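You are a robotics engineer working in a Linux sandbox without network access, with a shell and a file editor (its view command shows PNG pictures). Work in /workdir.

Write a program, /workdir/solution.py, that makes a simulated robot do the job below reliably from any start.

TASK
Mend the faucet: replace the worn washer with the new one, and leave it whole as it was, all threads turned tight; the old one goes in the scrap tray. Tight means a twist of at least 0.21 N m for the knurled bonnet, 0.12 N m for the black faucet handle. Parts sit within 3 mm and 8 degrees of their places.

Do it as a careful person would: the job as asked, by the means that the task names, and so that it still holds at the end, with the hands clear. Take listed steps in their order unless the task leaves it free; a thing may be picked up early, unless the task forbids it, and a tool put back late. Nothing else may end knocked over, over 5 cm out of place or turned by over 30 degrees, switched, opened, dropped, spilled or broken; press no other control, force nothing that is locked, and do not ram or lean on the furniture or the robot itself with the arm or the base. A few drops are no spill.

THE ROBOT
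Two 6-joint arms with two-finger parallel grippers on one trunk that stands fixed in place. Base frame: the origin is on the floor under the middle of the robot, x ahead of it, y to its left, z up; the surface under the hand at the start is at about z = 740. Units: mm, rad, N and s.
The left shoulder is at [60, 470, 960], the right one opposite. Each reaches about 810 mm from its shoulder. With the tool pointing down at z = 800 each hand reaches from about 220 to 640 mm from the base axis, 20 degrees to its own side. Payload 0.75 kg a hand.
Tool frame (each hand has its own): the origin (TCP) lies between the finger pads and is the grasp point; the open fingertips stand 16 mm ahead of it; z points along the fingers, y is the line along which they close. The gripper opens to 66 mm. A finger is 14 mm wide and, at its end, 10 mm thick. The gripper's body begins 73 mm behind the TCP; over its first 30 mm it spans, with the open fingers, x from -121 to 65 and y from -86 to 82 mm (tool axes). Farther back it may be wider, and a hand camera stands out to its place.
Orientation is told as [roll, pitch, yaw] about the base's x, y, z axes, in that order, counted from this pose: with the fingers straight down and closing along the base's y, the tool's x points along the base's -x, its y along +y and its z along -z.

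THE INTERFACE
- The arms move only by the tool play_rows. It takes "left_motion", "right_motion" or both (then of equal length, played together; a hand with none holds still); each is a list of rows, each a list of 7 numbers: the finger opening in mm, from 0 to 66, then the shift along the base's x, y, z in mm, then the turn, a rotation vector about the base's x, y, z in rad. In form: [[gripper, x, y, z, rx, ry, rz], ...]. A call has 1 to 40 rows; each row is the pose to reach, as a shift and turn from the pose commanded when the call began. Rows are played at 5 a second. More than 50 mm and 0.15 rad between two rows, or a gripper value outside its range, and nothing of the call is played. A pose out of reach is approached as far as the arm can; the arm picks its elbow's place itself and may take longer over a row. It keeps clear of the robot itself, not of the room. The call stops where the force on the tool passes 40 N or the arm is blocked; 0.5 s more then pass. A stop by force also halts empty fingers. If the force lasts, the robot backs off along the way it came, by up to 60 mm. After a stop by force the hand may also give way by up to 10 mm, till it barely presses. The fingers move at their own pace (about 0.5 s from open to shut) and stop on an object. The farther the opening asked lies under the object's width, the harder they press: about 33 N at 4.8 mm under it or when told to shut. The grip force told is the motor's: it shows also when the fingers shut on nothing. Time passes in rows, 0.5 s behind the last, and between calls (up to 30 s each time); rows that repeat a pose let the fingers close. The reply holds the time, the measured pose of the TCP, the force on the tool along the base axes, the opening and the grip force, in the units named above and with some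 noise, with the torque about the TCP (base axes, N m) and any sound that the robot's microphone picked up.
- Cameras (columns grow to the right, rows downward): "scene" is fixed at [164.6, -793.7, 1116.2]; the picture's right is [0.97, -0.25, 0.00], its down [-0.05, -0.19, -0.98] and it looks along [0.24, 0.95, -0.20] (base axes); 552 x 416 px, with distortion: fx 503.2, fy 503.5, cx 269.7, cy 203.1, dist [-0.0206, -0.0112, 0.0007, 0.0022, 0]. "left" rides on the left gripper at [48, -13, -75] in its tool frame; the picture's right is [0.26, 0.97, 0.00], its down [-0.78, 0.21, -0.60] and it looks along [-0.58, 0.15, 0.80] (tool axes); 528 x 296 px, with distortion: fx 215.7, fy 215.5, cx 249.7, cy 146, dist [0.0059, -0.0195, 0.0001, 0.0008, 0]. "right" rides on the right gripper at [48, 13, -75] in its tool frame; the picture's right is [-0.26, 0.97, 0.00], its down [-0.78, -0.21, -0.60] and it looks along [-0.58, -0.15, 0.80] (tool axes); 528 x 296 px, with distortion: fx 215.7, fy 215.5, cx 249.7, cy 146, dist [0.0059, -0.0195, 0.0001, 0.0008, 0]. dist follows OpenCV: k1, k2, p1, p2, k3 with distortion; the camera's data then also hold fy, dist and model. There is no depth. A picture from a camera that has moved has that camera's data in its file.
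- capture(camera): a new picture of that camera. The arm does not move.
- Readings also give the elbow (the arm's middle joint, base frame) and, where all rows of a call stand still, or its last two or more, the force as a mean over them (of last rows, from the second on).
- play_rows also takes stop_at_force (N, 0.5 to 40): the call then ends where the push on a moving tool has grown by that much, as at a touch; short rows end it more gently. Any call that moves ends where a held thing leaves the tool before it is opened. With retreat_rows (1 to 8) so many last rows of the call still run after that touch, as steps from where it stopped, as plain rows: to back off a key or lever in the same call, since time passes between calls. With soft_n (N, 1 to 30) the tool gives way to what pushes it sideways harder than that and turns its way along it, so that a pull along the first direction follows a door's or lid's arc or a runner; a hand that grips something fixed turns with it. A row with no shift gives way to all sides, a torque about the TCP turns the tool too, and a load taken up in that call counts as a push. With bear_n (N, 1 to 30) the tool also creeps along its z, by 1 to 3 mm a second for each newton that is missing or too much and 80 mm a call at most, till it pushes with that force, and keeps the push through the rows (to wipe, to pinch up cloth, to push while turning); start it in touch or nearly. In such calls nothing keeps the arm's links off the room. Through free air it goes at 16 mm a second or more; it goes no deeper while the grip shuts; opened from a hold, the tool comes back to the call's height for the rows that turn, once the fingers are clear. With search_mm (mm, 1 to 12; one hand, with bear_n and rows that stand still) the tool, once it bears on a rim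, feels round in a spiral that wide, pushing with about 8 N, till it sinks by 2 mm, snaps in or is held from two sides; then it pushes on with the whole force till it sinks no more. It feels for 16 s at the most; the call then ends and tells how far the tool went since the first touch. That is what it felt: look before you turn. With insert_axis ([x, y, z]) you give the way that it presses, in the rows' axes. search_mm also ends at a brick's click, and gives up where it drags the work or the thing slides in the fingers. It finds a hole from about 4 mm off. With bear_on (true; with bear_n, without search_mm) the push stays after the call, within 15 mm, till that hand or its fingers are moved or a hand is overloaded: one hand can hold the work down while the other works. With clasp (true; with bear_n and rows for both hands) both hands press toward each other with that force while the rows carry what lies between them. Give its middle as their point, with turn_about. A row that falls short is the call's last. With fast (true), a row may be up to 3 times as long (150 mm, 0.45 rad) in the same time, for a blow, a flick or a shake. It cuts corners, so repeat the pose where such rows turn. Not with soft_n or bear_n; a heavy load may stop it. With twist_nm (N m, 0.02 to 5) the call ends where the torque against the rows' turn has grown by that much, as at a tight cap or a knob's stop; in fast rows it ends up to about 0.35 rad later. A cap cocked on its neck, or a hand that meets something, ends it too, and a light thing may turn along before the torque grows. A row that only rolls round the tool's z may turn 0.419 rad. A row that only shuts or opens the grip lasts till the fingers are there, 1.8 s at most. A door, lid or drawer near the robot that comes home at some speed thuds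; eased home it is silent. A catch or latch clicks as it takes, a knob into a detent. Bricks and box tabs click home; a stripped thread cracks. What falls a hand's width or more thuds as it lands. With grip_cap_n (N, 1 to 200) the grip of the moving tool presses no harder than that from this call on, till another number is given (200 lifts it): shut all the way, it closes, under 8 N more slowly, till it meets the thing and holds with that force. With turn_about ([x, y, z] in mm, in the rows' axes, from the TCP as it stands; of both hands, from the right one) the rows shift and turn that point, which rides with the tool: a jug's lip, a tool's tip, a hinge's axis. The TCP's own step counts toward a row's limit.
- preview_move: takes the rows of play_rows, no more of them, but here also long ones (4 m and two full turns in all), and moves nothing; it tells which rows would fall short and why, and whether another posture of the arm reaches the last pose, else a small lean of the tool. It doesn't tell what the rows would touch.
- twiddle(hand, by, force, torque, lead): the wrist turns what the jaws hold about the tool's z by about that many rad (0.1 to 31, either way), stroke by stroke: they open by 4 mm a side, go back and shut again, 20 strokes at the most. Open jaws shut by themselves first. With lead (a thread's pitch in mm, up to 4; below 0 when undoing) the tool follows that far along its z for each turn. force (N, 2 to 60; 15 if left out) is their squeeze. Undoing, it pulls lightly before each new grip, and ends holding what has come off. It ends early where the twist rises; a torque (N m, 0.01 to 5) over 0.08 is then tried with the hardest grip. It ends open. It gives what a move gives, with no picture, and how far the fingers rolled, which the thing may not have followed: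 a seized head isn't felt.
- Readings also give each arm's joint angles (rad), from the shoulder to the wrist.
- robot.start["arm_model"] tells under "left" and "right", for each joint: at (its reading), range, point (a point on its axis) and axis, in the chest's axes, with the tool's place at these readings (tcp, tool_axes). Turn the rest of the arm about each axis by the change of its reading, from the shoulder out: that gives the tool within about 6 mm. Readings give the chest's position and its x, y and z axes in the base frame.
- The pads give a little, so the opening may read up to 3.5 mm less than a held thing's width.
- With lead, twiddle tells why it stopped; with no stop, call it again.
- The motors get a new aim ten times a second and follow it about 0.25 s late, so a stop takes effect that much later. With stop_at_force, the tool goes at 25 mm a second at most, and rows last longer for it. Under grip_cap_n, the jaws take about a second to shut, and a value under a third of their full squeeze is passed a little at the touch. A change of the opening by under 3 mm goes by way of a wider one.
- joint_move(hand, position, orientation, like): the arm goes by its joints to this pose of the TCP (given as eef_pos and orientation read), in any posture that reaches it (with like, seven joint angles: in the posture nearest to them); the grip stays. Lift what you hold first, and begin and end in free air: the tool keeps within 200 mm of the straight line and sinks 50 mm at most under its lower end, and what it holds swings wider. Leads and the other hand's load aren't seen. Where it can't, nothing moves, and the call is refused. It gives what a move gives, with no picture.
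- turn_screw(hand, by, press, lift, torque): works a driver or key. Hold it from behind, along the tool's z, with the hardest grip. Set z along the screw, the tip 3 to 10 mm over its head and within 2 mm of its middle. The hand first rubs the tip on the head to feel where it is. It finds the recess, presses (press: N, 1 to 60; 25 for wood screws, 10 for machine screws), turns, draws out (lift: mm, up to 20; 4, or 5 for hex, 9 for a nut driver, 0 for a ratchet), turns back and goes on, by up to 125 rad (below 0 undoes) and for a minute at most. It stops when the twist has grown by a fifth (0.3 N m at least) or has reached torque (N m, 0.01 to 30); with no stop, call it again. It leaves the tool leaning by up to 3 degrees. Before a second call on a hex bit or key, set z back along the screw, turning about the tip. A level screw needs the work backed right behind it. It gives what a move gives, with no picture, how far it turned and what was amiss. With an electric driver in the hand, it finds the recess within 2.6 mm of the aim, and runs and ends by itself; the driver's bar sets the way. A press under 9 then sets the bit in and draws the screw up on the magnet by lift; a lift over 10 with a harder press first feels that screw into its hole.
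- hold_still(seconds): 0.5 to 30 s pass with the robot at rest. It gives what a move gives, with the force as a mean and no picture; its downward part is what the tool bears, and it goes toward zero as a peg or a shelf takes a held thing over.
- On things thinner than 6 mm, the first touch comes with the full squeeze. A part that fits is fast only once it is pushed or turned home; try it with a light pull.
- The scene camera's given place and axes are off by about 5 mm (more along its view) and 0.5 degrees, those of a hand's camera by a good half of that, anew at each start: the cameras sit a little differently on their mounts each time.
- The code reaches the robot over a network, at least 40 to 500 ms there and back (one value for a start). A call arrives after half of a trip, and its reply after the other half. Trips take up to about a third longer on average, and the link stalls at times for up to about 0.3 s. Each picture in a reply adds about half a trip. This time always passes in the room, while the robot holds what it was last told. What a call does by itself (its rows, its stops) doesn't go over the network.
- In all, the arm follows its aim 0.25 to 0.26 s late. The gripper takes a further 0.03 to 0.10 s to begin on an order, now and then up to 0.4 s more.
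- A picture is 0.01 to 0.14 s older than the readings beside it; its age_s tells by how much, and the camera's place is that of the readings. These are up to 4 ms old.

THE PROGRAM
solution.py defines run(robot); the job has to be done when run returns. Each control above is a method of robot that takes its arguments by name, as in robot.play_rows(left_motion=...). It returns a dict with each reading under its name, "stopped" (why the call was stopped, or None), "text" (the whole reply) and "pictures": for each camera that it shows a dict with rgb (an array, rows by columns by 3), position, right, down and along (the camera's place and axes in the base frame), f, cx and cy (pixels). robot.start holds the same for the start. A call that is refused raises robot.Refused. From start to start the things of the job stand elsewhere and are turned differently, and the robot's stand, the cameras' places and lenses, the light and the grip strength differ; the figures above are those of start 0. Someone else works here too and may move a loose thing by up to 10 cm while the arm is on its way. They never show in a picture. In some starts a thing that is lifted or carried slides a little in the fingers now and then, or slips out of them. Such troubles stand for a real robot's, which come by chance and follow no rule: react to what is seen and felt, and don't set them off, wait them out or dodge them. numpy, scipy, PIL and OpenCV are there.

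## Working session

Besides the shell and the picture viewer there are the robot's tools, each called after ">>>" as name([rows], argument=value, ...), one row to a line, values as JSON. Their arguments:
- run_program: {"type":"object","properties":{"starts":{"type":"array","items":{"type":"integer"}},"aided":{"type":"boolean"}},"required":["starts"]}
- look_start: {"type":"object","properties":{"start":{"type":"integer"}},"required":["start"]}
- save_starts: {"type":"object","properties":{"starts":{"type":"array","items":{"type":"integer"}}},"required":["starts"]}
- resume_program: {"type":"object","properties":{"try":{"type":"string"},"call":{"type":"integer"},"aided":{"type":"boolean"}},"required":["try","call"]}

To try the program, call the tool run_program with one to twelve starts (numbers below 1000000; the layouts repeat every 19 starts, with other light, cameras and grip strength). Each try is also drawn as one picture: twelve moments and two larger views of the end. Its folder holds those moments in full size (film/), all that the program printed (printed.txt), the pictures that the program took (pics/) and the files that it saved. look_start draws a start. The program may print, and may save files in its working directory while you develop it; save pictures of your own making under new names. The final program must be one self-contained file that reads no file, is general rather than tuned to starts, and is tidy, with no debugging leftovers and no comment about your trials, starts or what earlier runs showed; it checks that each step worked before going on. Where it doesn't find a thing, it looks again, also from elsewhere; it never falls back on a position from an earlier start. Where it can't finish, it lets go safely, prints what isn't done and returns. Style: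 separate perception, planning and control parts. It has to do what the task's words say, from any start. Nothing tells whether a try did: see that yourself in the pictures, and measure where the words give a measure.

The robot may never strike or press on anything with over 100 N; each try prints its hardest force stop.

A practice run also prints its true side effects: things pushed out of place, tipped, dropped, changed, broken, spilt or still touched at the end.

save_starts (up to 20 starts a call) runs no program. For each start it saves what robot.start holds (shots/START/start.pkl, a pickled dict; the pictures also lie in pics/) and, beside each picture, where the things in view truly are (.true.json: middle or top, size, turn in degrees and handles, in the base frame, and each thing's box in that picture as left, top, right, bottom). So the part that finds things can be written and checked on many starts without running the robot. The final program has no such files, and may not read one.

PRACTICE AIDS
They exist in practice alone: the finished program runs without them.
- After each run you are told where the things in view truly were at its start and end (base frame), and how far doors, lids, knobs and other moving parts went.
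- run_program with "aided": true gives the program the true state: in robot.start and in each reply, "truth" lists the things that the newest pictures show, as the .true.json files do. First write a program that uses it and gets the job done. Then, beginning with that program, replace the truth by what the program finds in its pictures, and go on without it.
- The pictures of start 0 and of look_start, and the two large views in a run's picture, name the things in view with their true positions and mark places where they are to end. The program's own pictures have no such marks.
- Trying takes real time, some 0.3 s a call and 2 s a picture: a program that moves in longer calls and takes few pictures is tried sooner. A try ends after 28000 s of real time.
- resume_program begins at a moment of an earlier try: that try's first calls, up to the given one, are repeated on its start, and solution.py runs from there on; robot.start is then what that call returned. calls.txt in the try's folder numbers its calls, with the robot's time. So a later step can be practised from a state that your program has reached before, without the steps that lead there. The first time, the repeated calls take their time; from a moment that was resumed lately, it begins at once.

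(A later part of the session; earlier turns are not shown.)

```bash
cd /workdir; cat src/30_vision.py src/40_finding.py
```

```text
# =====================================================================================
# Perception: fitting shapes to pictures
# =====================================================================================

SAMPLE_PX = 3.0  # spacing of the outline points in a picture
EDGE_NOISE_PX = 0.9
RANDOM = np.random.default_rng(0)


class Body:
    """A thing at rest, in the room or (held) in the tool's frame, with its pose and how well that is known."""

    def __init__(self, solids, pose, spread=(0, 0, 0, 0, 0, 0), held=False):
        self.solids, self.guess, self.held = solids, pose, held
        self.spread = np.maximum(np.array(spread, float), 1e-6)
        self.errors = np.zeros(6)

    @property
    def pose(self):
        return self.guess.nudged(self.errors)

    @property
    def surface(self):
        return self.pose.out(np.concatenate([solid.surface for solid in self.solids]))


def picture_pose(picture):
    axes = np.array([picture["right"], picture["down"], picture["along"]], float).T
    return Pose(picture["position"], nearest_rotation(axes))


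class Shot:
    """A picture and the bodies that it may show; errors is the camera's own slack in it."""

    HAND_SLACK = [0.3, 0.3, 0.3, 0.0015, 0.0015, 0.0015]
    FIXED_SLACK = [5.0, 5.0, 5.0, 0.009, 0.009, 0.009]

    def __init__(self, picture, bodies, arm=None, angles=None, opening=None):
        self.picture, self.opening = picture, opening
        self.rgb = np.asarray(picture["rgb"], np.float32) / 255
        self.smooth = cv2.GaussianBlur(self.rgb, (0, 0), 0.7)
        self.size = np.array(self.rgb.shape[1::-1])
        self.focus = np.array([picture["f"], picture.get("fy", picture["f"])])
        self.middle = np.array([picture["cx"], picture["cy"]])
        self.distortion = np.array(picture.get("dist", np.zeros(5)), float)
        self.told = picture_pose(picture)
        self.arm, self.angles = arm, angles
        self.fingers = Body(finger_solids(opening), Pose(), held=True) if arm else None
        self.bodies = list(bodies) + ([self.fingers] if arm else [])
        self.errors, self.spread = np.zeros(6), np.array(self.HAND_SLACK if arm else self.FIXED_SLACK)
        self.matches = {}

    @property
    def camera(self):
        if self.arm is None:
            return self.told.nudged(self.errors)
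        return (self.arm.true_pose(self.angles) @ self.arm.mount).nudged(self.errors)

    def relation(self, body):
        """A body's pose in the camera's frame."""
        return (self.arm.mount if body.held else self.camera).inverse() @ body.pose

    def pixels(self, points):
        """Where points of the camera's frame show; those far out of view land far outside the picture."""
        flat = points[..., :2] / np.maximum(points[..., 2:], 1e-3)
        x, y = np.clip(flat[..., 0], -1.6, 1.6), np.clip(flat[..., 1], -1.6, 1.6)
        k1, k2, p1, p2, k3 = self.distortion
        square = np.minimum(x * x + y * y, 2.6)
        bulge = square * (k1 + square * (k2 + square * k3))
        flat = flat + np.stack([x * bulge + 2 * p1 * x * y + p2 * (square + 2 * x * x),
                                y * bulge + 2 * p2 * x * y + p1 * (square + 2 * y * y)], -1)
        return flat * self.focus + self.middle

    def inside(self, pixels, margin=2):
        return np.all((pixels >= margin) & (pixels <= self.size - 1 - margin), -1)

    def hidden(self, points, bodies=None, dark_only=False):
        """Which points of the camera's frame lie behind one of the bodies."""
        hidden = np.zeros(len(points), bool)
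        for body in self.bodies if bodies is None else bodies:
            relation = self.relation(body)
            eye, local = relation.into(np.zeros(3)), relation.into(points)
            for solid in body.solids:
                if not dark_only or solid.look == DARK or body is self.fingers:
                    hidden |= solid.hides(eye, local)
        return hidden

    def outline(self, body, among=None):
        """The visible outline of a body: points in its frame, outward normals in the picture, and looks."""
        relation = self.relation(body)
        eye = relation.into(np.zeros(3))
        shown = [solid for solid in body.solids if solid.look is not None]
        pieces = [solid.outline(eye, SAMPLE_PX * length(eye - solid.middle) / self.focus[0]) for solid in shown]
        points, tangents, outward = gathered(pieces)
        looks = np.concatenate([np.full(len(piece[0]), solid.look) for piece, solid in zip(pieces, shown)])
        seen, tangents, outward = relation.out(points), tangents @ relation.R.T, outward @ relation.R.T
        across = unit(np.cross(seen, tangents))
        across *= np.sign((across * outward).sum(1, keepdims=True))
        along = self.pixels(seen + 0.1 * tangents) - self.pixels(seen)
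        normals = unit(along[:, ::-1] * [1, -1])
        normals *= np.sign(((self.pixels(seen + 0.1 * across) - self.pixels(seen)) * normals).sum(1, keepdims=True))
        beside = across * 2.0 * seen[:, 2:] / self.focus[0]
        others = [other for other in (self.bodies if among is None else among) if other is not body]
        good = (seen[:, 2] > 5) & ~self.hidden(seen, [body] + others)
        good &= ~self.hidden(0.98 * (seen + beside), others) & ~self.hidden(0.98 * (seen - beside), others)
        good &= (looks != DARK) | ~self.hidden(5 * (seen + beside), [body] + others, dark_only=True)
        return points[good], normals[good], looks[good]

    def match(self, body, reach):
        """Seek the picture's edge within reach pixels of each outline point."""
        points, normals, looks = self.outline(body)
        pixels = self.pixels(self.relation(body).out(points))
        keep = self.inside(pixels, 3)
        points, normals, looks, pixels = points[keep], normals[keep], looks[keep], pixels[keep]
        if not len(points):
            self.matches[body] = Matches(points, pixels, normals, np.zeros(0))
            return
        steps = np.arange(-reach - 1, reach + 1.01, 0.5)
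        line = pixels[:, None] + steps[:, None] * normals[:, None]
        tangents = normals[:, None, ::-1] * [1, -1]
        profile = sum(sample(self.smooth, line + shift * tangents) for shift in (-1, 0, 1)) / 3
        slope, steps = profile[:, 2:] - profile[:, :-2], steps[1:-1]
        strength = np.where(looks[:, None] == EITHER, np.linalg.norm(slope, axis=2),
                            looks[:, None] * slope.sum(2) / np.sqrt(3))
        contrast = strength / (profile[:, 1:-1].mean(2) + 0.04)
        peak = (strength[:, 1:-1] >= strength[:, :-2]) & (strength[:, 1:-1] > strength[:, 2:])
        merit = peak * np.minimum(contrast[:, 1:-1], 0.6) * np.exp(-0.5 * (steps[1:-1] / (0.8 * reach)) ** 2)
        rows, best = np.arange(len(points)), merit.argmax(1) + 1
        before, at, after = (strength[rows, best + k] for k in (-1, 0, 1))
        offset = steps[best] + 0.25 * np.clip((before - after) / np.minimum(before - 2 * at + after, -1e-9), -2, 2)
        weights = np.clip((contrast[rows, best] - 0.04) / 0.15, 0, 1) * (merit.max(1) > 0)
        self.matches[body] = Matches(points, pixels + offset[:, None] * normals, normals, weights)

    def rates(self, body, points):
        """Where a body's points show, and how they move in the picture with each estimate's errors."""
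        camera = self.arm.mount if body.held else self.camera
        places = body.pose.out(points)
        seen = camera.into(places)
        pixels = self.pixels(seen)
        per_mm = np.stack([self.pixels(seen + 0.01 * axis) - pixels for axis in camera.R], -1) / 0.01

        def about(pivot):
            return np.concatenate([per_mm, np.cross((places - pivot)[:, None], per_mm)], -1)

        rates, by_camera = {body: about(body.pose.p)}, -about(camera.p)
        if body.held:
            rates[self.arm] = np.concatenate([np.zeros_like(by_camera), by_camera], -1)
            return pixels, rates
        rates[self] = by_camera
        if self.arm:
            tool, by_joint = self.arm.chain(self.angles + self.arm.errors[:6])
            rates[self.arm] = np.concatenate([-about(tool.p) @ by_joint, by_camera @ np.kron(np.eye(2), tool.R)], -1)
        return pixels, rates

    def misses(self, body):
        matches = self.matches[body]
        return ((self.pixels(self.relation(body).out(matches.points)) - matches.pixels) * matches.normals).sum(1)

    def support(self, body):
        """How many of a body's outline points lie on an edge, and how many there are."""
        weights = self.matches[body].weights
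        return float((weights * (np.abs(self.misses(body)) < 1.0)).sum()), len(weights)

    def mask(self, bodies, margin=3):
        """Which pixels show one of these bodies, or lie close beside it."""
        mask = np.zeros(self.size[::-1], np.uint8)
        for body in bodies:
            for solid in body.solids:
                points = self.relation(body).out(solid.surface)
                pixels = np.clip(self.pixels(points[points[:, 2] > 2]), -4000, 4000)
                if len(pixels):
                    cv2.fillConvexPoly(mask, cv2.convexHull(pixels.round().astype(np.int32)), 1)
        return cv2.dilate(mask, np.ones((2 * margin + 1,) * 2, np.uint8)) > 0

    def level(self, tint):
        return np.log(self.smooth + 0.04) @ np.float32(tint)

    def visible(self, places):
        """Where places in the room show in the picture, and which of them are in sight."""
        seen = self.camera.into(places)
        pixels = self.pixels(seen)
        return pixels, self.inside(pixels) & (seen[:, 2] > 0) & ~self.hidden(seen)


def gradients(level, blur, mask):
    """The gradient of a picture's level, capped in strength and left blank under a mask."""
    field = np.stack(np.gradient(cv2.GaussianBlur(level, (0, 0), blur))[::-1], -1)
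    return field / np.maximum(np.linalg.norm(field, axis=-1, keepdims=True), 0.2 / blur) * ~mask[..., None]


class Matches:
    def __init__(self, points, pixels, normals, weights):
        self.points, self.pixels, self.normals, self.weights = points, pixels, normals, weights


def sample(image, pixels):
    """The image's values at a two-dimensional array of pixel places."""
    pixels = np.asarray(pixels, np.float32)
    return np.concatenate([cv2.remap(image, part[..., 0], part[..., 1], cv2.INTER_LINEAR)
                           for part in np.array_split(pixels, len(pixels) // 30000 + 1)])


def edge_scores(field, pixels, normals, looks):
    """How well each trial's outline points (trials x points x 2) lie on fitting edges, from -1 to 1."""
    across = (sample(field, pixels) * normals).sum(-1)
    return np.where(looks == EITHER, 0.6 * (np.abs(across) - 0.2), looks * across).mean(-1)


class Fit:
    """A least-squares estimate of bodies' poses, and perhaps of an arm's errors, from the edges in shots."""

    def __init__(self, free):
        self.free, self.shots, self.sought = list(free), [], {}

    def slices(self):
        ends = np.cumsum([len(item.errors) for item in self.free + self.shots])
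        return {item: slice(end - len(item.errors), end) for item, end in zip(self.free + self.shots, ends)}, ends[-1]

    def jacobian(self, shot, body, points):
        slices, count = self.slices()
        pixels, rates = shot.rates(body, points)
        jacobian = np.zeros((len(points), 2, count))
        for item in rates.keys() & slices.keys():
            jacobian[:, :, slices[item]] = rates[item]
        return pixels, jacobian

    def equations(self, tolerance):
        items = self.free + self.shots
        stiffness = np.concatenate([item.spread for item in items]) ** -2.0
        matrix, pull = np.diag(stiffness), -stiffness * np.concatenate([item.errors for item in items])
        for shot in self.shots:
            for body, matches in shot.matches.items():
                if body in self.sought[shot] and len(matches.points):
                    pixels, jacobian = self.jacobian(shot, body, matches.points)
                    misses = ((pixels - matches.pixels) * matches.normals).sum(1)
                    rows = np.einsum("ni,nij->nj", matches.normals, jacobian)
                    weights = matches.weights / (1 + (misses / tolerance) ** 2) / EDGE_NOISE_PX ** 2
                    matrix += rows.T @ (rows * weights[:, None])
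                    pull -= rows.T @ (misses * weights)
        return matrix, pull

    def apply(self, step):
        for item, part in self.slices()[0].items():
            item.errors = item.errors + step[part]

    def refine(self, shots, reaches=(4, 3, 2, 2)):
        for reach in reaches:
            for shot in shots:
                for body in self.sought[shot]:
                    shot.match(body, reach)
            for _ in range(2):
                self.apply(np.linalg.solve(*self.equations(0.3 * reach)))

    def snap(self, shot, body, tint, trials=20000):
        """Jump to the likely estimate under which a body's outline lies best on a shot's edges."""
        among = [other for other in shot.bodies if other is not shot.fingers]
        points, normals, looks = (part[::2] for part in shot.outline(body, among))
        pixels, jacobian = self.jacobian(shot, body, points)
        keep = shot.inside(pixels, -40)
        if keep.sum() < 6:
            return
        pixels, jacobian, normals, looks = pixels[keep], jacobian[keep], normals[keep], looks[keep]
        root = np.linalg.cholesky(np.linalg.inv(self.equations(1.0)[0]))
        left, sizes, right = np.linalg.svd((jacobian @ root).reshape(-1, len(root)), full_matrices=False)
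        modes = (left[:, :6] * sizes[:6]).T.astype(np.float32)
        spreads = sizes[:6] / np.sqrt(len(pixels))
        if spreads[0] < 1.0:
            return
        mask = shot.mask([shot.fingers] if shot.arm and body is not shot.fingers else [])

        def scores(draws, blur):
            trial = pixels.astype(np.float32) + (draws.astype(np.float32) @ modes).reshape(len(draws), -1, 2)
            field = gradients(shot.level(tint), blur, mask)
            return edge_scores(field, trial, normals, looks) - 0.002 * (draws ** 2).sum(1)

        draws = 1.4 * RANDOM.standard_normal((int(min(trials, 300 * spreads[0] * spreads[1] + 300)), 6))
        for blur, jitter in ((2.5, 2.0), (1.6, 1.2), (1.2, 0.6)):
            draws = np.repeat(draws[np.argsort(-scores(draws, blur))[:40]], 60, axis=0)
            draws += RANDOM.standard_normal(draws.shape) * np.minimum(jitter / (spreads + 1e-9), 0.5)
        self.apply(root @ right[:6].T @ draws[scores(draws, 1.2).argmax()])

    def add(self, shot, body, tint=None):
        """Seek a body in a shot: close to where it is expected or, with a tint to go by, wherever it is likely."""
        if shot not in self.shots:
            self.shots.append(shot)
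            self.sought[shot] = []
        if tint:
            self.snap(shot, body, tint)
        self.sought[shot].append(body)
        self.refine([shot])

    def support(self, body):
        """The share of a body's outline that lies on edges, over all shots."""
        counts = np.array([shot.support(body) for shot in self.shots if body in self.sought[shot]]).sum(0)
        return counts[0] / max(counts[1], 10)

    def doubt(self, item):
        """The standard deviations of an item's errors."""
        return np.sqrt(np.diag(np.linalg.inv(self.equations(1.0)[0])))[self.slices()[0][item]]


# =====================================================================================
# Perception: finding things
# =====================================================================================

FAUCET_SCORE, THING_SCORE = 0.33, 0.55  # the least edge scores at which a thing counts as seen


def grid(middle, radius, step):
    """Level places in a square round a middle."""
    steps = np.arange(-radius + step / 2, radius, step)
    return middle + np.stack(np.meshgrid(steps, steps, [0.0]), -1).reshape(-1, 3)


def search(shot, level, mask, solids, rests, middle, radius, blur):
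    """Slide a shape over a level square, in each rest; (score, pose) of where it fits the shot, the best first."""
    field, camera, found = gradients(level, blur, mask), shot.camera, []
    tile = 2 * radius / np.ceil(2 * radius / (0.25 * length(camera.p - middle)))
    for centre in grid(middle, radius, tile):
        if not shot.inside(shot.pixels(camera.into(centre)), -30):
            continue
        shifts = grid(np.zeros(3), tile / 2, 1.2 * blur * length(camera.p - centre) / shot.focus[0])
        for rest in rests:
            body = Body(solids, rest.shifted(centre))
            points, normals, looks = (part[::len(part) // 100 + 1] for part in shot.outline(body, among=[]))
            if len(points) >= 6:
                seen = camera.into(body.pose.out(points)) + (shifts @ camera.R)[:, None]
                pixels = shot.pixels(seen.astype(np.float32))
                scores = edge_scores(field, pixels, normals, looks)
                in_sight = sample(np.float32(~mask), pixels[None, scores.argmax()]).mean()
                found.append((float(scores.max() / max(in_sight, 0.6)), body.pose.shifted(shifts[scores.argmax()])))
    return sorted(found, key=lambda trial: -trial[0])


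def spot_faucet(shot):
    """The whole faucet, roughly, wherever it stands on the table before the robot; None if it is not seen."""
    rests = [upright((0, 0, 0), yaw) for yaw in (-0.3, 0, 0.3)]
    found = search(shot, shot.level(BRIGHTNESS), shot.mask(shot.bodies), WHOLE_FAUCET, rests,
                   np.array([430, 0, TABLE_Z]), 300, 1.6)
    if found and found[0][0] > FAUCET_SCORE:
        return Body(WHOLE_FAUCET, found[0][1], (20, 20, 5, 0, 0, 0.1))


def wood_level(shot, level, faucet):
    """A tint's level on the bare table."""
    pixels, seen = shot.visible(grid(faucet.out((-40, 0, 0)), 180, 15))
    return np.median(sample(level, pixels[None, seen]) if seen.sum() > 20 else level)


def spot(shot, kind, faucet, middle, radius):
    """A thing of this kind on the table round middle, apart from the shot's bodies; None if none is seen."""
    level, look = shot.level(kind.tint), kind.face[0].look
    wood = wood_level(shot, level, faucet)
    level = np.minimum(level, wood + 0.2) if look == DARK else np.maximum(level, wood - 0.2)
    middle = np.r_[middle[:2], faucet.p[2]]
    size = np.ptp(Body(kind.solids, Pose()).surface[:, 0]) * shot.focus[0] / length(shot.camera.p - middle)
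    blur = np.clip(size / 18, 1.1, 3)
    for score, pose in search(shot, level, shot.mask(shot.bodies, 2), kind.face, kind.rests, middle, radius, blur):
        if score > THING_SCORE and faucet.into(pose.p)[0] < LEAFLET_NEAREST:
            body = Body(kind.solids, pose, (10, 10, 3, 0, 0, 0.1))
            Fit([body]).add(shot, body)
            return body


def is_bare(shot, faucet, place, radius):
    """Whether the shot shows nothing but wood within radius of a place."""
    places = grid(place, radius, 3.0)
    pixels, seen = shot.visible(places[np.linalg.norm(places - place, axis=1) < radius])
    odd = np.zeros(len(seen), bool)
    for tint, limit in ((REDNESS, 0.09), (GREYNESS, 0.33), (BRIGHTNESS, -0.9)):
        level = cv2.GaussianBlur(shot.level(tint), (0, 0), 1.0)
        odd |= (sample(level, pixels[None])[0] - wood_level(shot, level, faucet)) / limit > 1
    return seen.mean() > 0.7 and odd[seen].mean() < 0.04


def place_camera(shots):
    """Learn roughly where a hand's camera sits from the open fingers, which stay dark in the brightest of its shots."""
    last, rgb = shots[-1], np.max([shot.picture["rgb"] for shot in shots], axis=0)
    rgb = np.maximum(rgb, 0.5 * np.median(rgb[:len(rgb) // 5], axis=(0, 1)))
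    merged = Shot({**last.picture, "rgb": rgb}, [], last.arm, last.angles, last.opening)
    Fit([last.arm]).add(merged, merged.fingers, BRIGHTNESS)


def spot_held(shot, part, guess):
    """How a part sits in the fingers, which centre it but let it slide and pivot; None if it is not seen there."""
    body = Body(part.solids, guess, (3, 0.5, 3, 0.025, 0.12, 0), held=True)
    fit = Fit([body])
    fit.add(shot, body, part.tint)
    return body if fit.support(body) > 0.3 else None


def height_over_seat(shot, part, faucet):
    """How far a part on the stem is above its seat; None if it is not seen there."""
    stand = Body(STAND, faucet, (1, 1, 1, 0, 0, 0))
    body = Body(part.solids, faucet @ part.seated, (1, 1, 4, 0, 0, 0))
    shot.bodies = [stand, body, shot.fingers]
    fit = Fit([stand, body])
    fit.add(shot, stand)
    fit.add(shot, body, BRIGHTNESS)
    return body.errors[2] - stand.errors[2] if fit.support(body) > 0.3 else None
```

```bash
cd /workdir; cat src/50_control.py src/60_planning.py
```

```text
# =====================================================================================
# Control
# =====================================================================================

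WIDE_OPEN = 66.0
ROW_MM, ROW_RAD, MOST_ROWS = 48.0, 0.14, 40  # the limits of play_rows
MISS_WEIGHTS = np.array([1, 1, 0.4, 50, 50, 10])  # what counts in a pose: the place across, and the tilt


class DeadBands:
    """Where each joint sticks: it rests within band of its command plus centre. Both are learnt as it moves."""

    SCATTER = 0.002  # how far a joint that slips ends from where it was expected

    def __init__(self):
        self.centre = np.array([0.0, 0.013, 0.007, 0.0, 0.0, 0.0])
        self.band = np.array([0.003, 0.013, 0.008, 0.003, 0.004, 0.002])
        self.doubt = np.array([np.diag([0.002 + 0.2 * band, 0.0005 + 0.15 * band]) ** 2 for band in self.band])

    def command(self, angles, ways=0):
        """The command that drags the joints to angles in these directions; with none, it leaves them at ease there."""
        return angles - self.centre + ways * self.band

    def learn(self, goal, reached, ways, travel):
        for k in np.flatnonzero(ways):
            doubt = self.doubt[k] + np.diag([0.0005 + 0.004 * travel, 0.0003]) ** 2
            miss, weights = np.clip(reached[k] - goal[k], -0.012, 0.012), np.array([1.0, -ways[k]])
            gain = doubt @ weights / (weights @ doubt @ weights + self.SCATTER ** 2)
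            self.centre[k] += gain[0] * miss
            self.band[k] = np.clip(self.band[k] + gain[1] * miss, 0.001, 0.04)
            self.doubt[k] = doubt - np.outer(gain, weights @ doubt)


class Hand:
    """One arm with its gripper and camera. Poses given to it and by it are true ones, not readings."""

    def __init__(self, robot, side):
        self.robot, self.side = robot, side
        start = robot.start
        chest = Pose(start["chest position"], np.array(start["chest axes"]).T)
        self.arm = Arm(start["arm_model"][side], chest, picture_pose(start["pictures"][side]))
        self.bands = DeadBands()
        self.read(start)
        self.grip = WIDE_OPEN
        self.load = None  # the body that it carries
        self.first_shot = Shot(start["pictures"][side], [], self.arm, self.angles, self.opening)
        self.anchor()

    def read(self, reply):
        roll, pitch, yaw = reply[f"{self.side}_orientation"]
        self.read_pose = Pose(reply[f"{self.side}_eef_pos"], turn(yaw * Z) @ turn(pitch * Y) @ turn(roll * X) @ TOOL_DOWN)
        told = np.array(reply[f"{self.side}_joint angles"])[Arm.JOINTS]
        solved = self.arm.solve(self.read_pose, told)
        self.angles = told if solved is None else solved
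        self.opening = reply[f"{self.side}_gripper_width"]
        self.squeeze = reply[f"{self.side}_finger_force"]
        self.reply = reply

    @property
    def pose(self):
        return self.arm.true_pose(self.angles)

    def anchor(self):
        """Command the pose that the tool has, so that it is known what later rows count from."""
        self.aim = self.arm.chain(self.bands.command(self.angles))[0]
        axes = self.aim.R @ TOOL_DOWN
        orientation = [np.arctan2(axes[2, 1], axes[2, 2]), -np.arcsin(axes[2, 0]), np.arctan2(axes[1, 0], axes[0, 0])]
        self.read(self.robot.joint_move(hand=self.side, position=self.aim.p.tolist(),
                                        orientation=[float(angle) for angle in orientation],
                                        like=np.insert(self.angles, 2, 0).tolist()))

    def look(self, bodies):
        picture = self.robot.capture(camera=self.side)["pictures"][self.side]
        return Shot(picture, bodies + [self.load] * bool(self.load), self.arm, self.angles, self.opening)

    def send(self, steps, **options):
        """Play rows of steps from the present aim; False if that was stopped."""
        rows = [[self.grip, *np.asarray(step, float).tolist()] for step in steps]
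        self.read(self.robot.play_rows(**{f"{self.side}_motion": rows}, **options))
        self.aim = self.aim.nudged(np.asarray(steps[-1], float))
        return not self.reply["stopped"]

    def play(self, commands):
        """Send the joints through these commands, a row for each or more."""
        aims, last = [], self.aim
        for command in commands:
            step = last.step_to(self.arm.chain(command)[0])
            count = int(max(length(step[:3]) / ROW_MM, length(step[3:]) / ROW_RAD)) + 1
            aims += [last.nudged(step * (k + 1) / count) for k in range(count)]
            last = aims[-1]
        while aims:
            steps = [self.aim.step_to(aim) for aim in aims[:MOST_ROWS]]
            count = next((k for k, step in enumerate(steps) if length(step[3:]) > 2.5), MOST_ROWS)
            stopped, aims = not self.send(steps[:count]), aims[count:]
            if stopped:
                self.anchor()
            if self.load and self.opening < 10:
                raise Slipped("it has slipped out of the fingers")
            if stopped:
                raise Trouble(f"the {self.side} hand has run into something")

    def follow(self, path, free=True, ease=True):
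        """Drag the joints along a path of angles, then leave them at ease. Only free moves teach the bands."""
        before, reached, ways, commands = self.angles, self.angles, np.zeros(6), []
        for angles in path:
            moving = np.abs(angles - reached) > 0.00025
            ways, reached = np.where(moving, np.sign(angles - reached), ways), np.where(moving, angles, reached)
            commands.append(self.bands.command(angles, ways))
        self.play(commands + [commands[-1]] * 2 + [self.bands.command(path[-1])] * ease)
        if free:
            self.bands.learn(path[-1], self.angles, ways, np.abs(path[-1] - before)[1:3].max())

    def angles_for(self, pose):
        angles = self.arm.angles_for(pose, self.angles)
        if angles is None:
            raise Trouble(f"the {self.side} hand does not reach {pose.p.round()}")
        return angles

    def glide(self, pose, pace=12.0, **options):
        """Go to a pose on a straight line, by pace mm a row."""
        start, step = self.pose, self.pose.step_to(pose)
        count = int(max(length(step[:3]), 200 * length(step[3:])) / pace) + 1
        self.follow([self.angles_for(start.nudged(step * (k + 1) / count)) for k in range(count)], **options)

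    def miss(self, pose):
        return length(MISS_WEIGHTS * self.pose.step_to(pose))

    def correct(self, pose):
        """Step toward a nearby pose with those joints only whose move gains more than its scatter loses."""
        tool, rates = self.arm.chain(self.angles + self.arm.errors[:6])
        miss, rates = MISS_WEIGHTS * tool.step_to(pose), MISS_WEIGHTS[:, None] * rates
        options = []
        for choice in range(1, 64):
            chosen = rates * (choice >> np.arange(6) & 1)
            change = np.linalg.pinv(chosen) @ miss
            options.append((length(miss - rates @ change) ** 2 + length(0.7 * DeadBands.SCATTER * chosen) ** 2, change))
        self.follow([self.angles + min(options, key=lambda option: option[0])[1]])

    def settle(self, pose, tolerance=0.8, tries=10):
        """Go to a nearby pose in free air, and correct until the tool is within tolerance of it."""
        for attempt in range(tries):
            if self.miss(pose) < tolerance * (1 + attempt / tries):
                break
            if self.miss(pose) < 6:
                self.correct(pose)
            else:
                self.glide(pose)

    def sink(self, goal, step=4.0):
        """Go down over a pose step by step, till it is reached or the way is barred; how far above it that is."""
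        while True:
            above = self.pose.p[2] - goal.p[2]
            self.glide(goal.shifted(max(above - step, 0) * Z), free=False)
            left = self.pose.p[2] - goal.p[2]
            if left < 1.0 or above - left < 0.3 * step:
                return left

    def set_grip(self, opening):
        self.grip = float(np.clip(opening, 0, WIDE_OPEN))
        self.send([np.zeros(6)] * 2)

    def let_go(self, opening):
        self.load = None
        self.set_grip(opening)

    def roll(self, by, pace=0.4, **options):
        """Turn the tool about its own axis, anticlockwise as seen from behind it; False if that was stopped."""
        count = int(abs(by) / pace) + 1
        return self.send([np.r_[0, 0, 0, -by * (k + 1) / count * self.aim.R[:, 2]] for k in range(count)], **options)

    @property
    def yaw(self):
        return Pose(R=self.pose.R @ TOOL_DOWN).yaw

    @property
    def wound(self):
        """How far the last joint is turned from its middle, anticlockwise as seen from behind the tool."""
        return -self.angles[5] * np.sign(self.arm.axes[5] @ self.arm.tool.R[:, 2])

    @property
    def twist(self):
        return float(np.array(self.reply[f"{self.side}_torque"]) @ self.read_pose.R[:, 2])


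# =====================================================================================
# Planning
# =====================================================================================

PICK_SLACK, STEM_SLACK = 24.0, 14.0  # how much wider than a part the fingers open on the table, and on the faucet


def gripper_boxes(opening):
    """Boxes round the gripper in the tool's frame, as pairs of a low and a high corner."""
    half = opening / 2
    finger = np.array([[(-7, half, -20), (8, half + 10, 16)], [(-13, half, -50), (30, half + 20, -20)],
                       [(-15, half, -73), (38, half + 50, -50)]])
    body = [[(-121, -86, -103), (65, 86, -73)], [(-125, -90, -160), (90, 90, -103)], [(-60, -60, -260), (60, 60, -160)]]
    return np.concatenate([finger, np.sort(finger * [1, -1, 1], axis=1), body])


class Room:
    """What stands in the hands' way: the table, the faucet, the loose things, and the leaflet behind the faucet."""

    def __init__(self, faucet):
        self.faucet, self.things = faucet, {}

    def bodies(self, without=()):
        return [self.faucet] + [body for kind, body in self.things.items() if kind not in without]

    def on_stem(self, height):
        """The place on the stem's axis at this height over the table."""
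        return self.faucet.pose.out(height * Z)

    def hides(self, eye, place, without=()):
        return any(solid.hides(body.pose.into(eye), body.pose.into([place]))[0]
                   for body in self.bodies(without) for solid in body.solids)

    def gauge(self, opening, load=None, without=(), low=False):
        """A function that tells how near the gripper and its load come to anything; if low, they may touch the table."""
        points = np.concatenate([body.surface for body in self.bodies(without)])
        boxes = gripper_boxes(opening)
        if load:
            boxes = np.concatenate([boxes, [[load.surface.min(0), load.surface.max(0)]]])
        corners = np.array([(x, y, z) for pair in boxes for x in pair[:, 0] for y in pair[:, 1] for z in pair[:, 2]])
        above_fingers = corners[:, 2] < -60
        middles, halves = boxes.mean(1)[:, None], np.diff(boxes, axis=1) / 2

        def clearance(pose):
            beyond = np.maximum(np.abs(pose.into(points) - middles) - halves, 0)
            ahead, aside, up = self.faucet.pose.into(pose.out(corners)).T
            leaflet = np.maximum(LEAFLET_NEAREST + 0.33 * up - 0.12 * np.abs(aside) - ahead, up - LEAFLET_HEIGHT)
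            return min(np.sqrt((beyond ** 2).sum(-1).min()), leaflet.min(), up[above_fingers].min() - 15 if low else up.min())

        return clearance


def swing(start, goal, pace=0.05):
    """The joint angles, row by row, of a move that turns all joints evenly."""
    count = int(np.abs((goal - start) * [1, 1, 1, 0.6, 0.6, 0.45]).max() / pace) + 1
    return [start + (goal - start) * (k + 1) / count for k in range(count)]


def route(arm, start, goal, clearance, margin):
    """A path of joint angles from start to goal that keeps margin from everything, as far as its ends do."""
    ends = [arm.true_pose(start), arm.true_pose(goal)]
    gaps = [min(margin, clearance(end)) - 1 for end in ends]

    def clear(a, b):
        return all(clearance(pose) >= min(gap + 0.2 * length(pose.p - end.p) for gap, end in zip(gaps, ends)) or
                   clearance(pose) >= margin for pose in map(arm.true_pose, swing(a, b, 0.015)))

    def stopovers(end, seed):
        inward = unit((arm.shoulder - end.p) * [1, 1, 0])
        shifts = [up * Z + back * way for up in (0, 40, 90, 160, 240) for back in (0, 60, 130)
                  for way in (inward, unit(end.R[:, 0] * [1, 1, 0]))]
        found = (arm.angles_for(end.shifted(shift), seed) for shift in np.unique(np.round(shifts), axis=0))
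        return [angles for angles in found if angles is not None and clear(seed, angles)]

    if clear(start, goal):
        return swing(start, goal)
    firsts, seconds = stopovers(ends[0], start), stopovers(ends[1], goal)
    ways = [(start, first, second, goal) for first in firsts for second in seconds]
    for way in sorted(ways, key=lambda way: np.abs(np.diff(way, axis=0)[:, :3]).sum()):
        if clear(way[1], way[2]):
            return swing(way[0], way[1]) + swing(way[1], way[2]) + swing(way[2], way[3])
    raise Trouble("there is no free way for the hand")


def viewpoint(arm, target, distance, yaw, lean=0.0, roll=0.0, raised=0.15):
    """The tool's pose at which its camera has target at this distance, raised so far above the picture's middle."""
    axes = tool_pose((0, 0, 0), yaw, lean).R @ turn(roll * X)
    sight = arm.mount.out(distance * unit(np.array([0, -raised, 1])))
    return Pose(target - axes @ sight, axes)


def views(arm, room, kind, target, distance, clearance, leans=(0, -0.2, 0.2, 0.4, 0.6, 0.8)):
    """Poses, the best first and each from another side, from which a hand's camera sees a thing at target."""
    sides = []
    for factor, lean, side in product((1, 1.3, 1.7), leans, (0, 0.6, -0.6, 1.2, -1.2)):
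        pose = viewpoint(arm, target, factor * distance, arm.bearing(target) + side, lean, raised=0.3)
        if side not in sides and arm.angles_for(pose) is not None and clearance(pose) > 25:
            if not room.hides((pose @ arm.mount).p, target + 25 * Z, without=[kind]):
                sides.append(side)
                yield pose


YAWS = np.array([0, 1, -1, 2, -2, 3, -3, 4, -4, 5, -5, 6, -6]) * 0.4  # turns of the tool from the arm's bearing


def grasp_pose(part, pose, yaw, lean):
    """Where the tool grips a part that stands at pose, with the fingertips no lower than its foot."""
    tool = tool_pose(pose.p, yaw, lean)
    tool = tool.shifted((part.foot - part.grip) * tool.R[:, 2])
    lowest = tool.p[2] - FINGERTIP * np.cos(lean) - 6 * abs(np.sin(lean))
    return tool.shifted(max(0, pose.p[2] - part.foot - lowest) * Z)


def hover_pose(part, grasp):
    """The pose behind a grasp from which the part is in plain sight, with the fingers clear over it."""
    return grasp.shifted(-max(40, part.height - part.grip + FINGERTIP + 20) * grasp.R[:, 2])


def holding_pose(load, place, yaw):
    """The tool's pose at which its load stands upright with its origin at place."""
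    axes = tool_pose(place, yaw).R
    axis = axes @ load.pose.R[:, 2]
    axes = turn(unit(np.cross(axis, Z)) * np.arccos(np.clip(axis[2], -1, 1))) @ axes
    return Pose(place - axes @ load.pose.p, axes)


def cheapest(arm, options, clearance, least=6.0):
    """Of (cost, poses, choice) options that the arm can take, the (cost, choice) that is best; nearness costs too."""
    best = (np.inf, None)
    for cost, poses, choice in sorted(options, key=lambda option: option[0]):
        if cost >= best[0]:
            break
        if max(map(arm.stretch, poses)) < -4 and (gap := min(map(clearance, poses))) > least:
            cost += 0.02 * max(0, 22 - gap)
            if cost < best[0] and all(arm.angles_for(pose) is not None for pose in poses):
                best = (cost, choice)
    return best


def plan_grasp(arm, room, part):
    """The cost of the best grasp of a part on the table, and its yaw and lean."""
    pose, options = room.things[part].pose, []
    for side, lean in product(YAWS, (0, 0.1, -0.1, 0.2, -0.2, 0.3, -0.3, 0.4, 0.5, 0.6)):
        grasp = grasp_pose(part, pose, arm.bearing(pose.p) + side, lean)
        options.append((abs(lean) + 0.05 * abs(side), (grasp, hover_pose(part, grasp)), (arm.bearing(pose.p) + side, lean)))
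    return cheapest(arm, options, room.gauge(part.width + PICK_SLACK, without=[part], low=True))


def plan_setting(arm, room, part, load, place):
    """The yaw with which the tool best sets its load down at a place."""
    options = []
    for side in YAWS:
        pose = holding_pose(load, place + part.foot * Z, arm.bearing(place) + side)
        options.append((0.05 * abs(side), (pose, pose.shifted(40 * Z)), arm.bearing(place) + side))
    return cheapest(arm, options, room.gauge(part.width + PICK_SLACK, low=True))[1]


def plan_drop(arm, room, load):
    """The tool's pose at which its load is low in the tray, as near to the tray's middle as can be."""
    tray, options = room.things[TRAY].pose, []
    for x, y, side, lean in product((0, 12, -12, 24, -24), (0, 12, -12), YAWS, (0, 0.2, -0.2, 0.4, -0.4, 0.6, 0.8)):
        place = tray.out((x, y, 14 + 8 * abs(lean)))
        pose = tool_pose(place, arm.bearing(place) + side, lean)
        pose = pose.shifted(-pose.R @ load.pose.p)
        options.append((0.015 * np.hypot(x, y) + 0.5 * abs(lean) + 0.05 * abs(side), (pose, pose.shifted(50 * Z)), pose))
    return cheapest(arm, options, room.gauge(WORN_WASHER.width + STEM_SLACK, low=True))[1]


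def parking_places(arms, room, part):
    """Places on the table that these arms reach well, the roomiest first, and each well apart from those before it."""
    faucet = room.faucet.pose
    places = faucet.out([(x, y, 0) for x in range(-175, 1, 15) for y in range(-210, 211, 15)])
    places = places[[all(arm.stretch(tool_pose(place + 100 * Z)) < -15 for arm in arms) for place in places]]
    gaps = np.full(len(places), 100.0)
    for kind, body in [(None, room.faucet), *room.things.items()]:
        if kind is not part:
            gap = np.linalg.norm(places[:, None, :2] - body.surface[::3, :2], axis=2).min(1)
            gaps = np.minimum(gaps, gap + (15 if kind in (TRAY, BONNET) else 0))
    between_hands = np.abs(places[:, 1]) < 70  # kept free for handing over, if there is a choice
    order, offered = np.argsort(0.1 * np.linalg.norm(places - faucet.p, axis=1) + 15 * between_hands - gaps), []
    for place in places[order][gaps[order] > 55]:
        if all(length(place - other) > 40 for other in offered):
            offered.append(place)
            yield place
```

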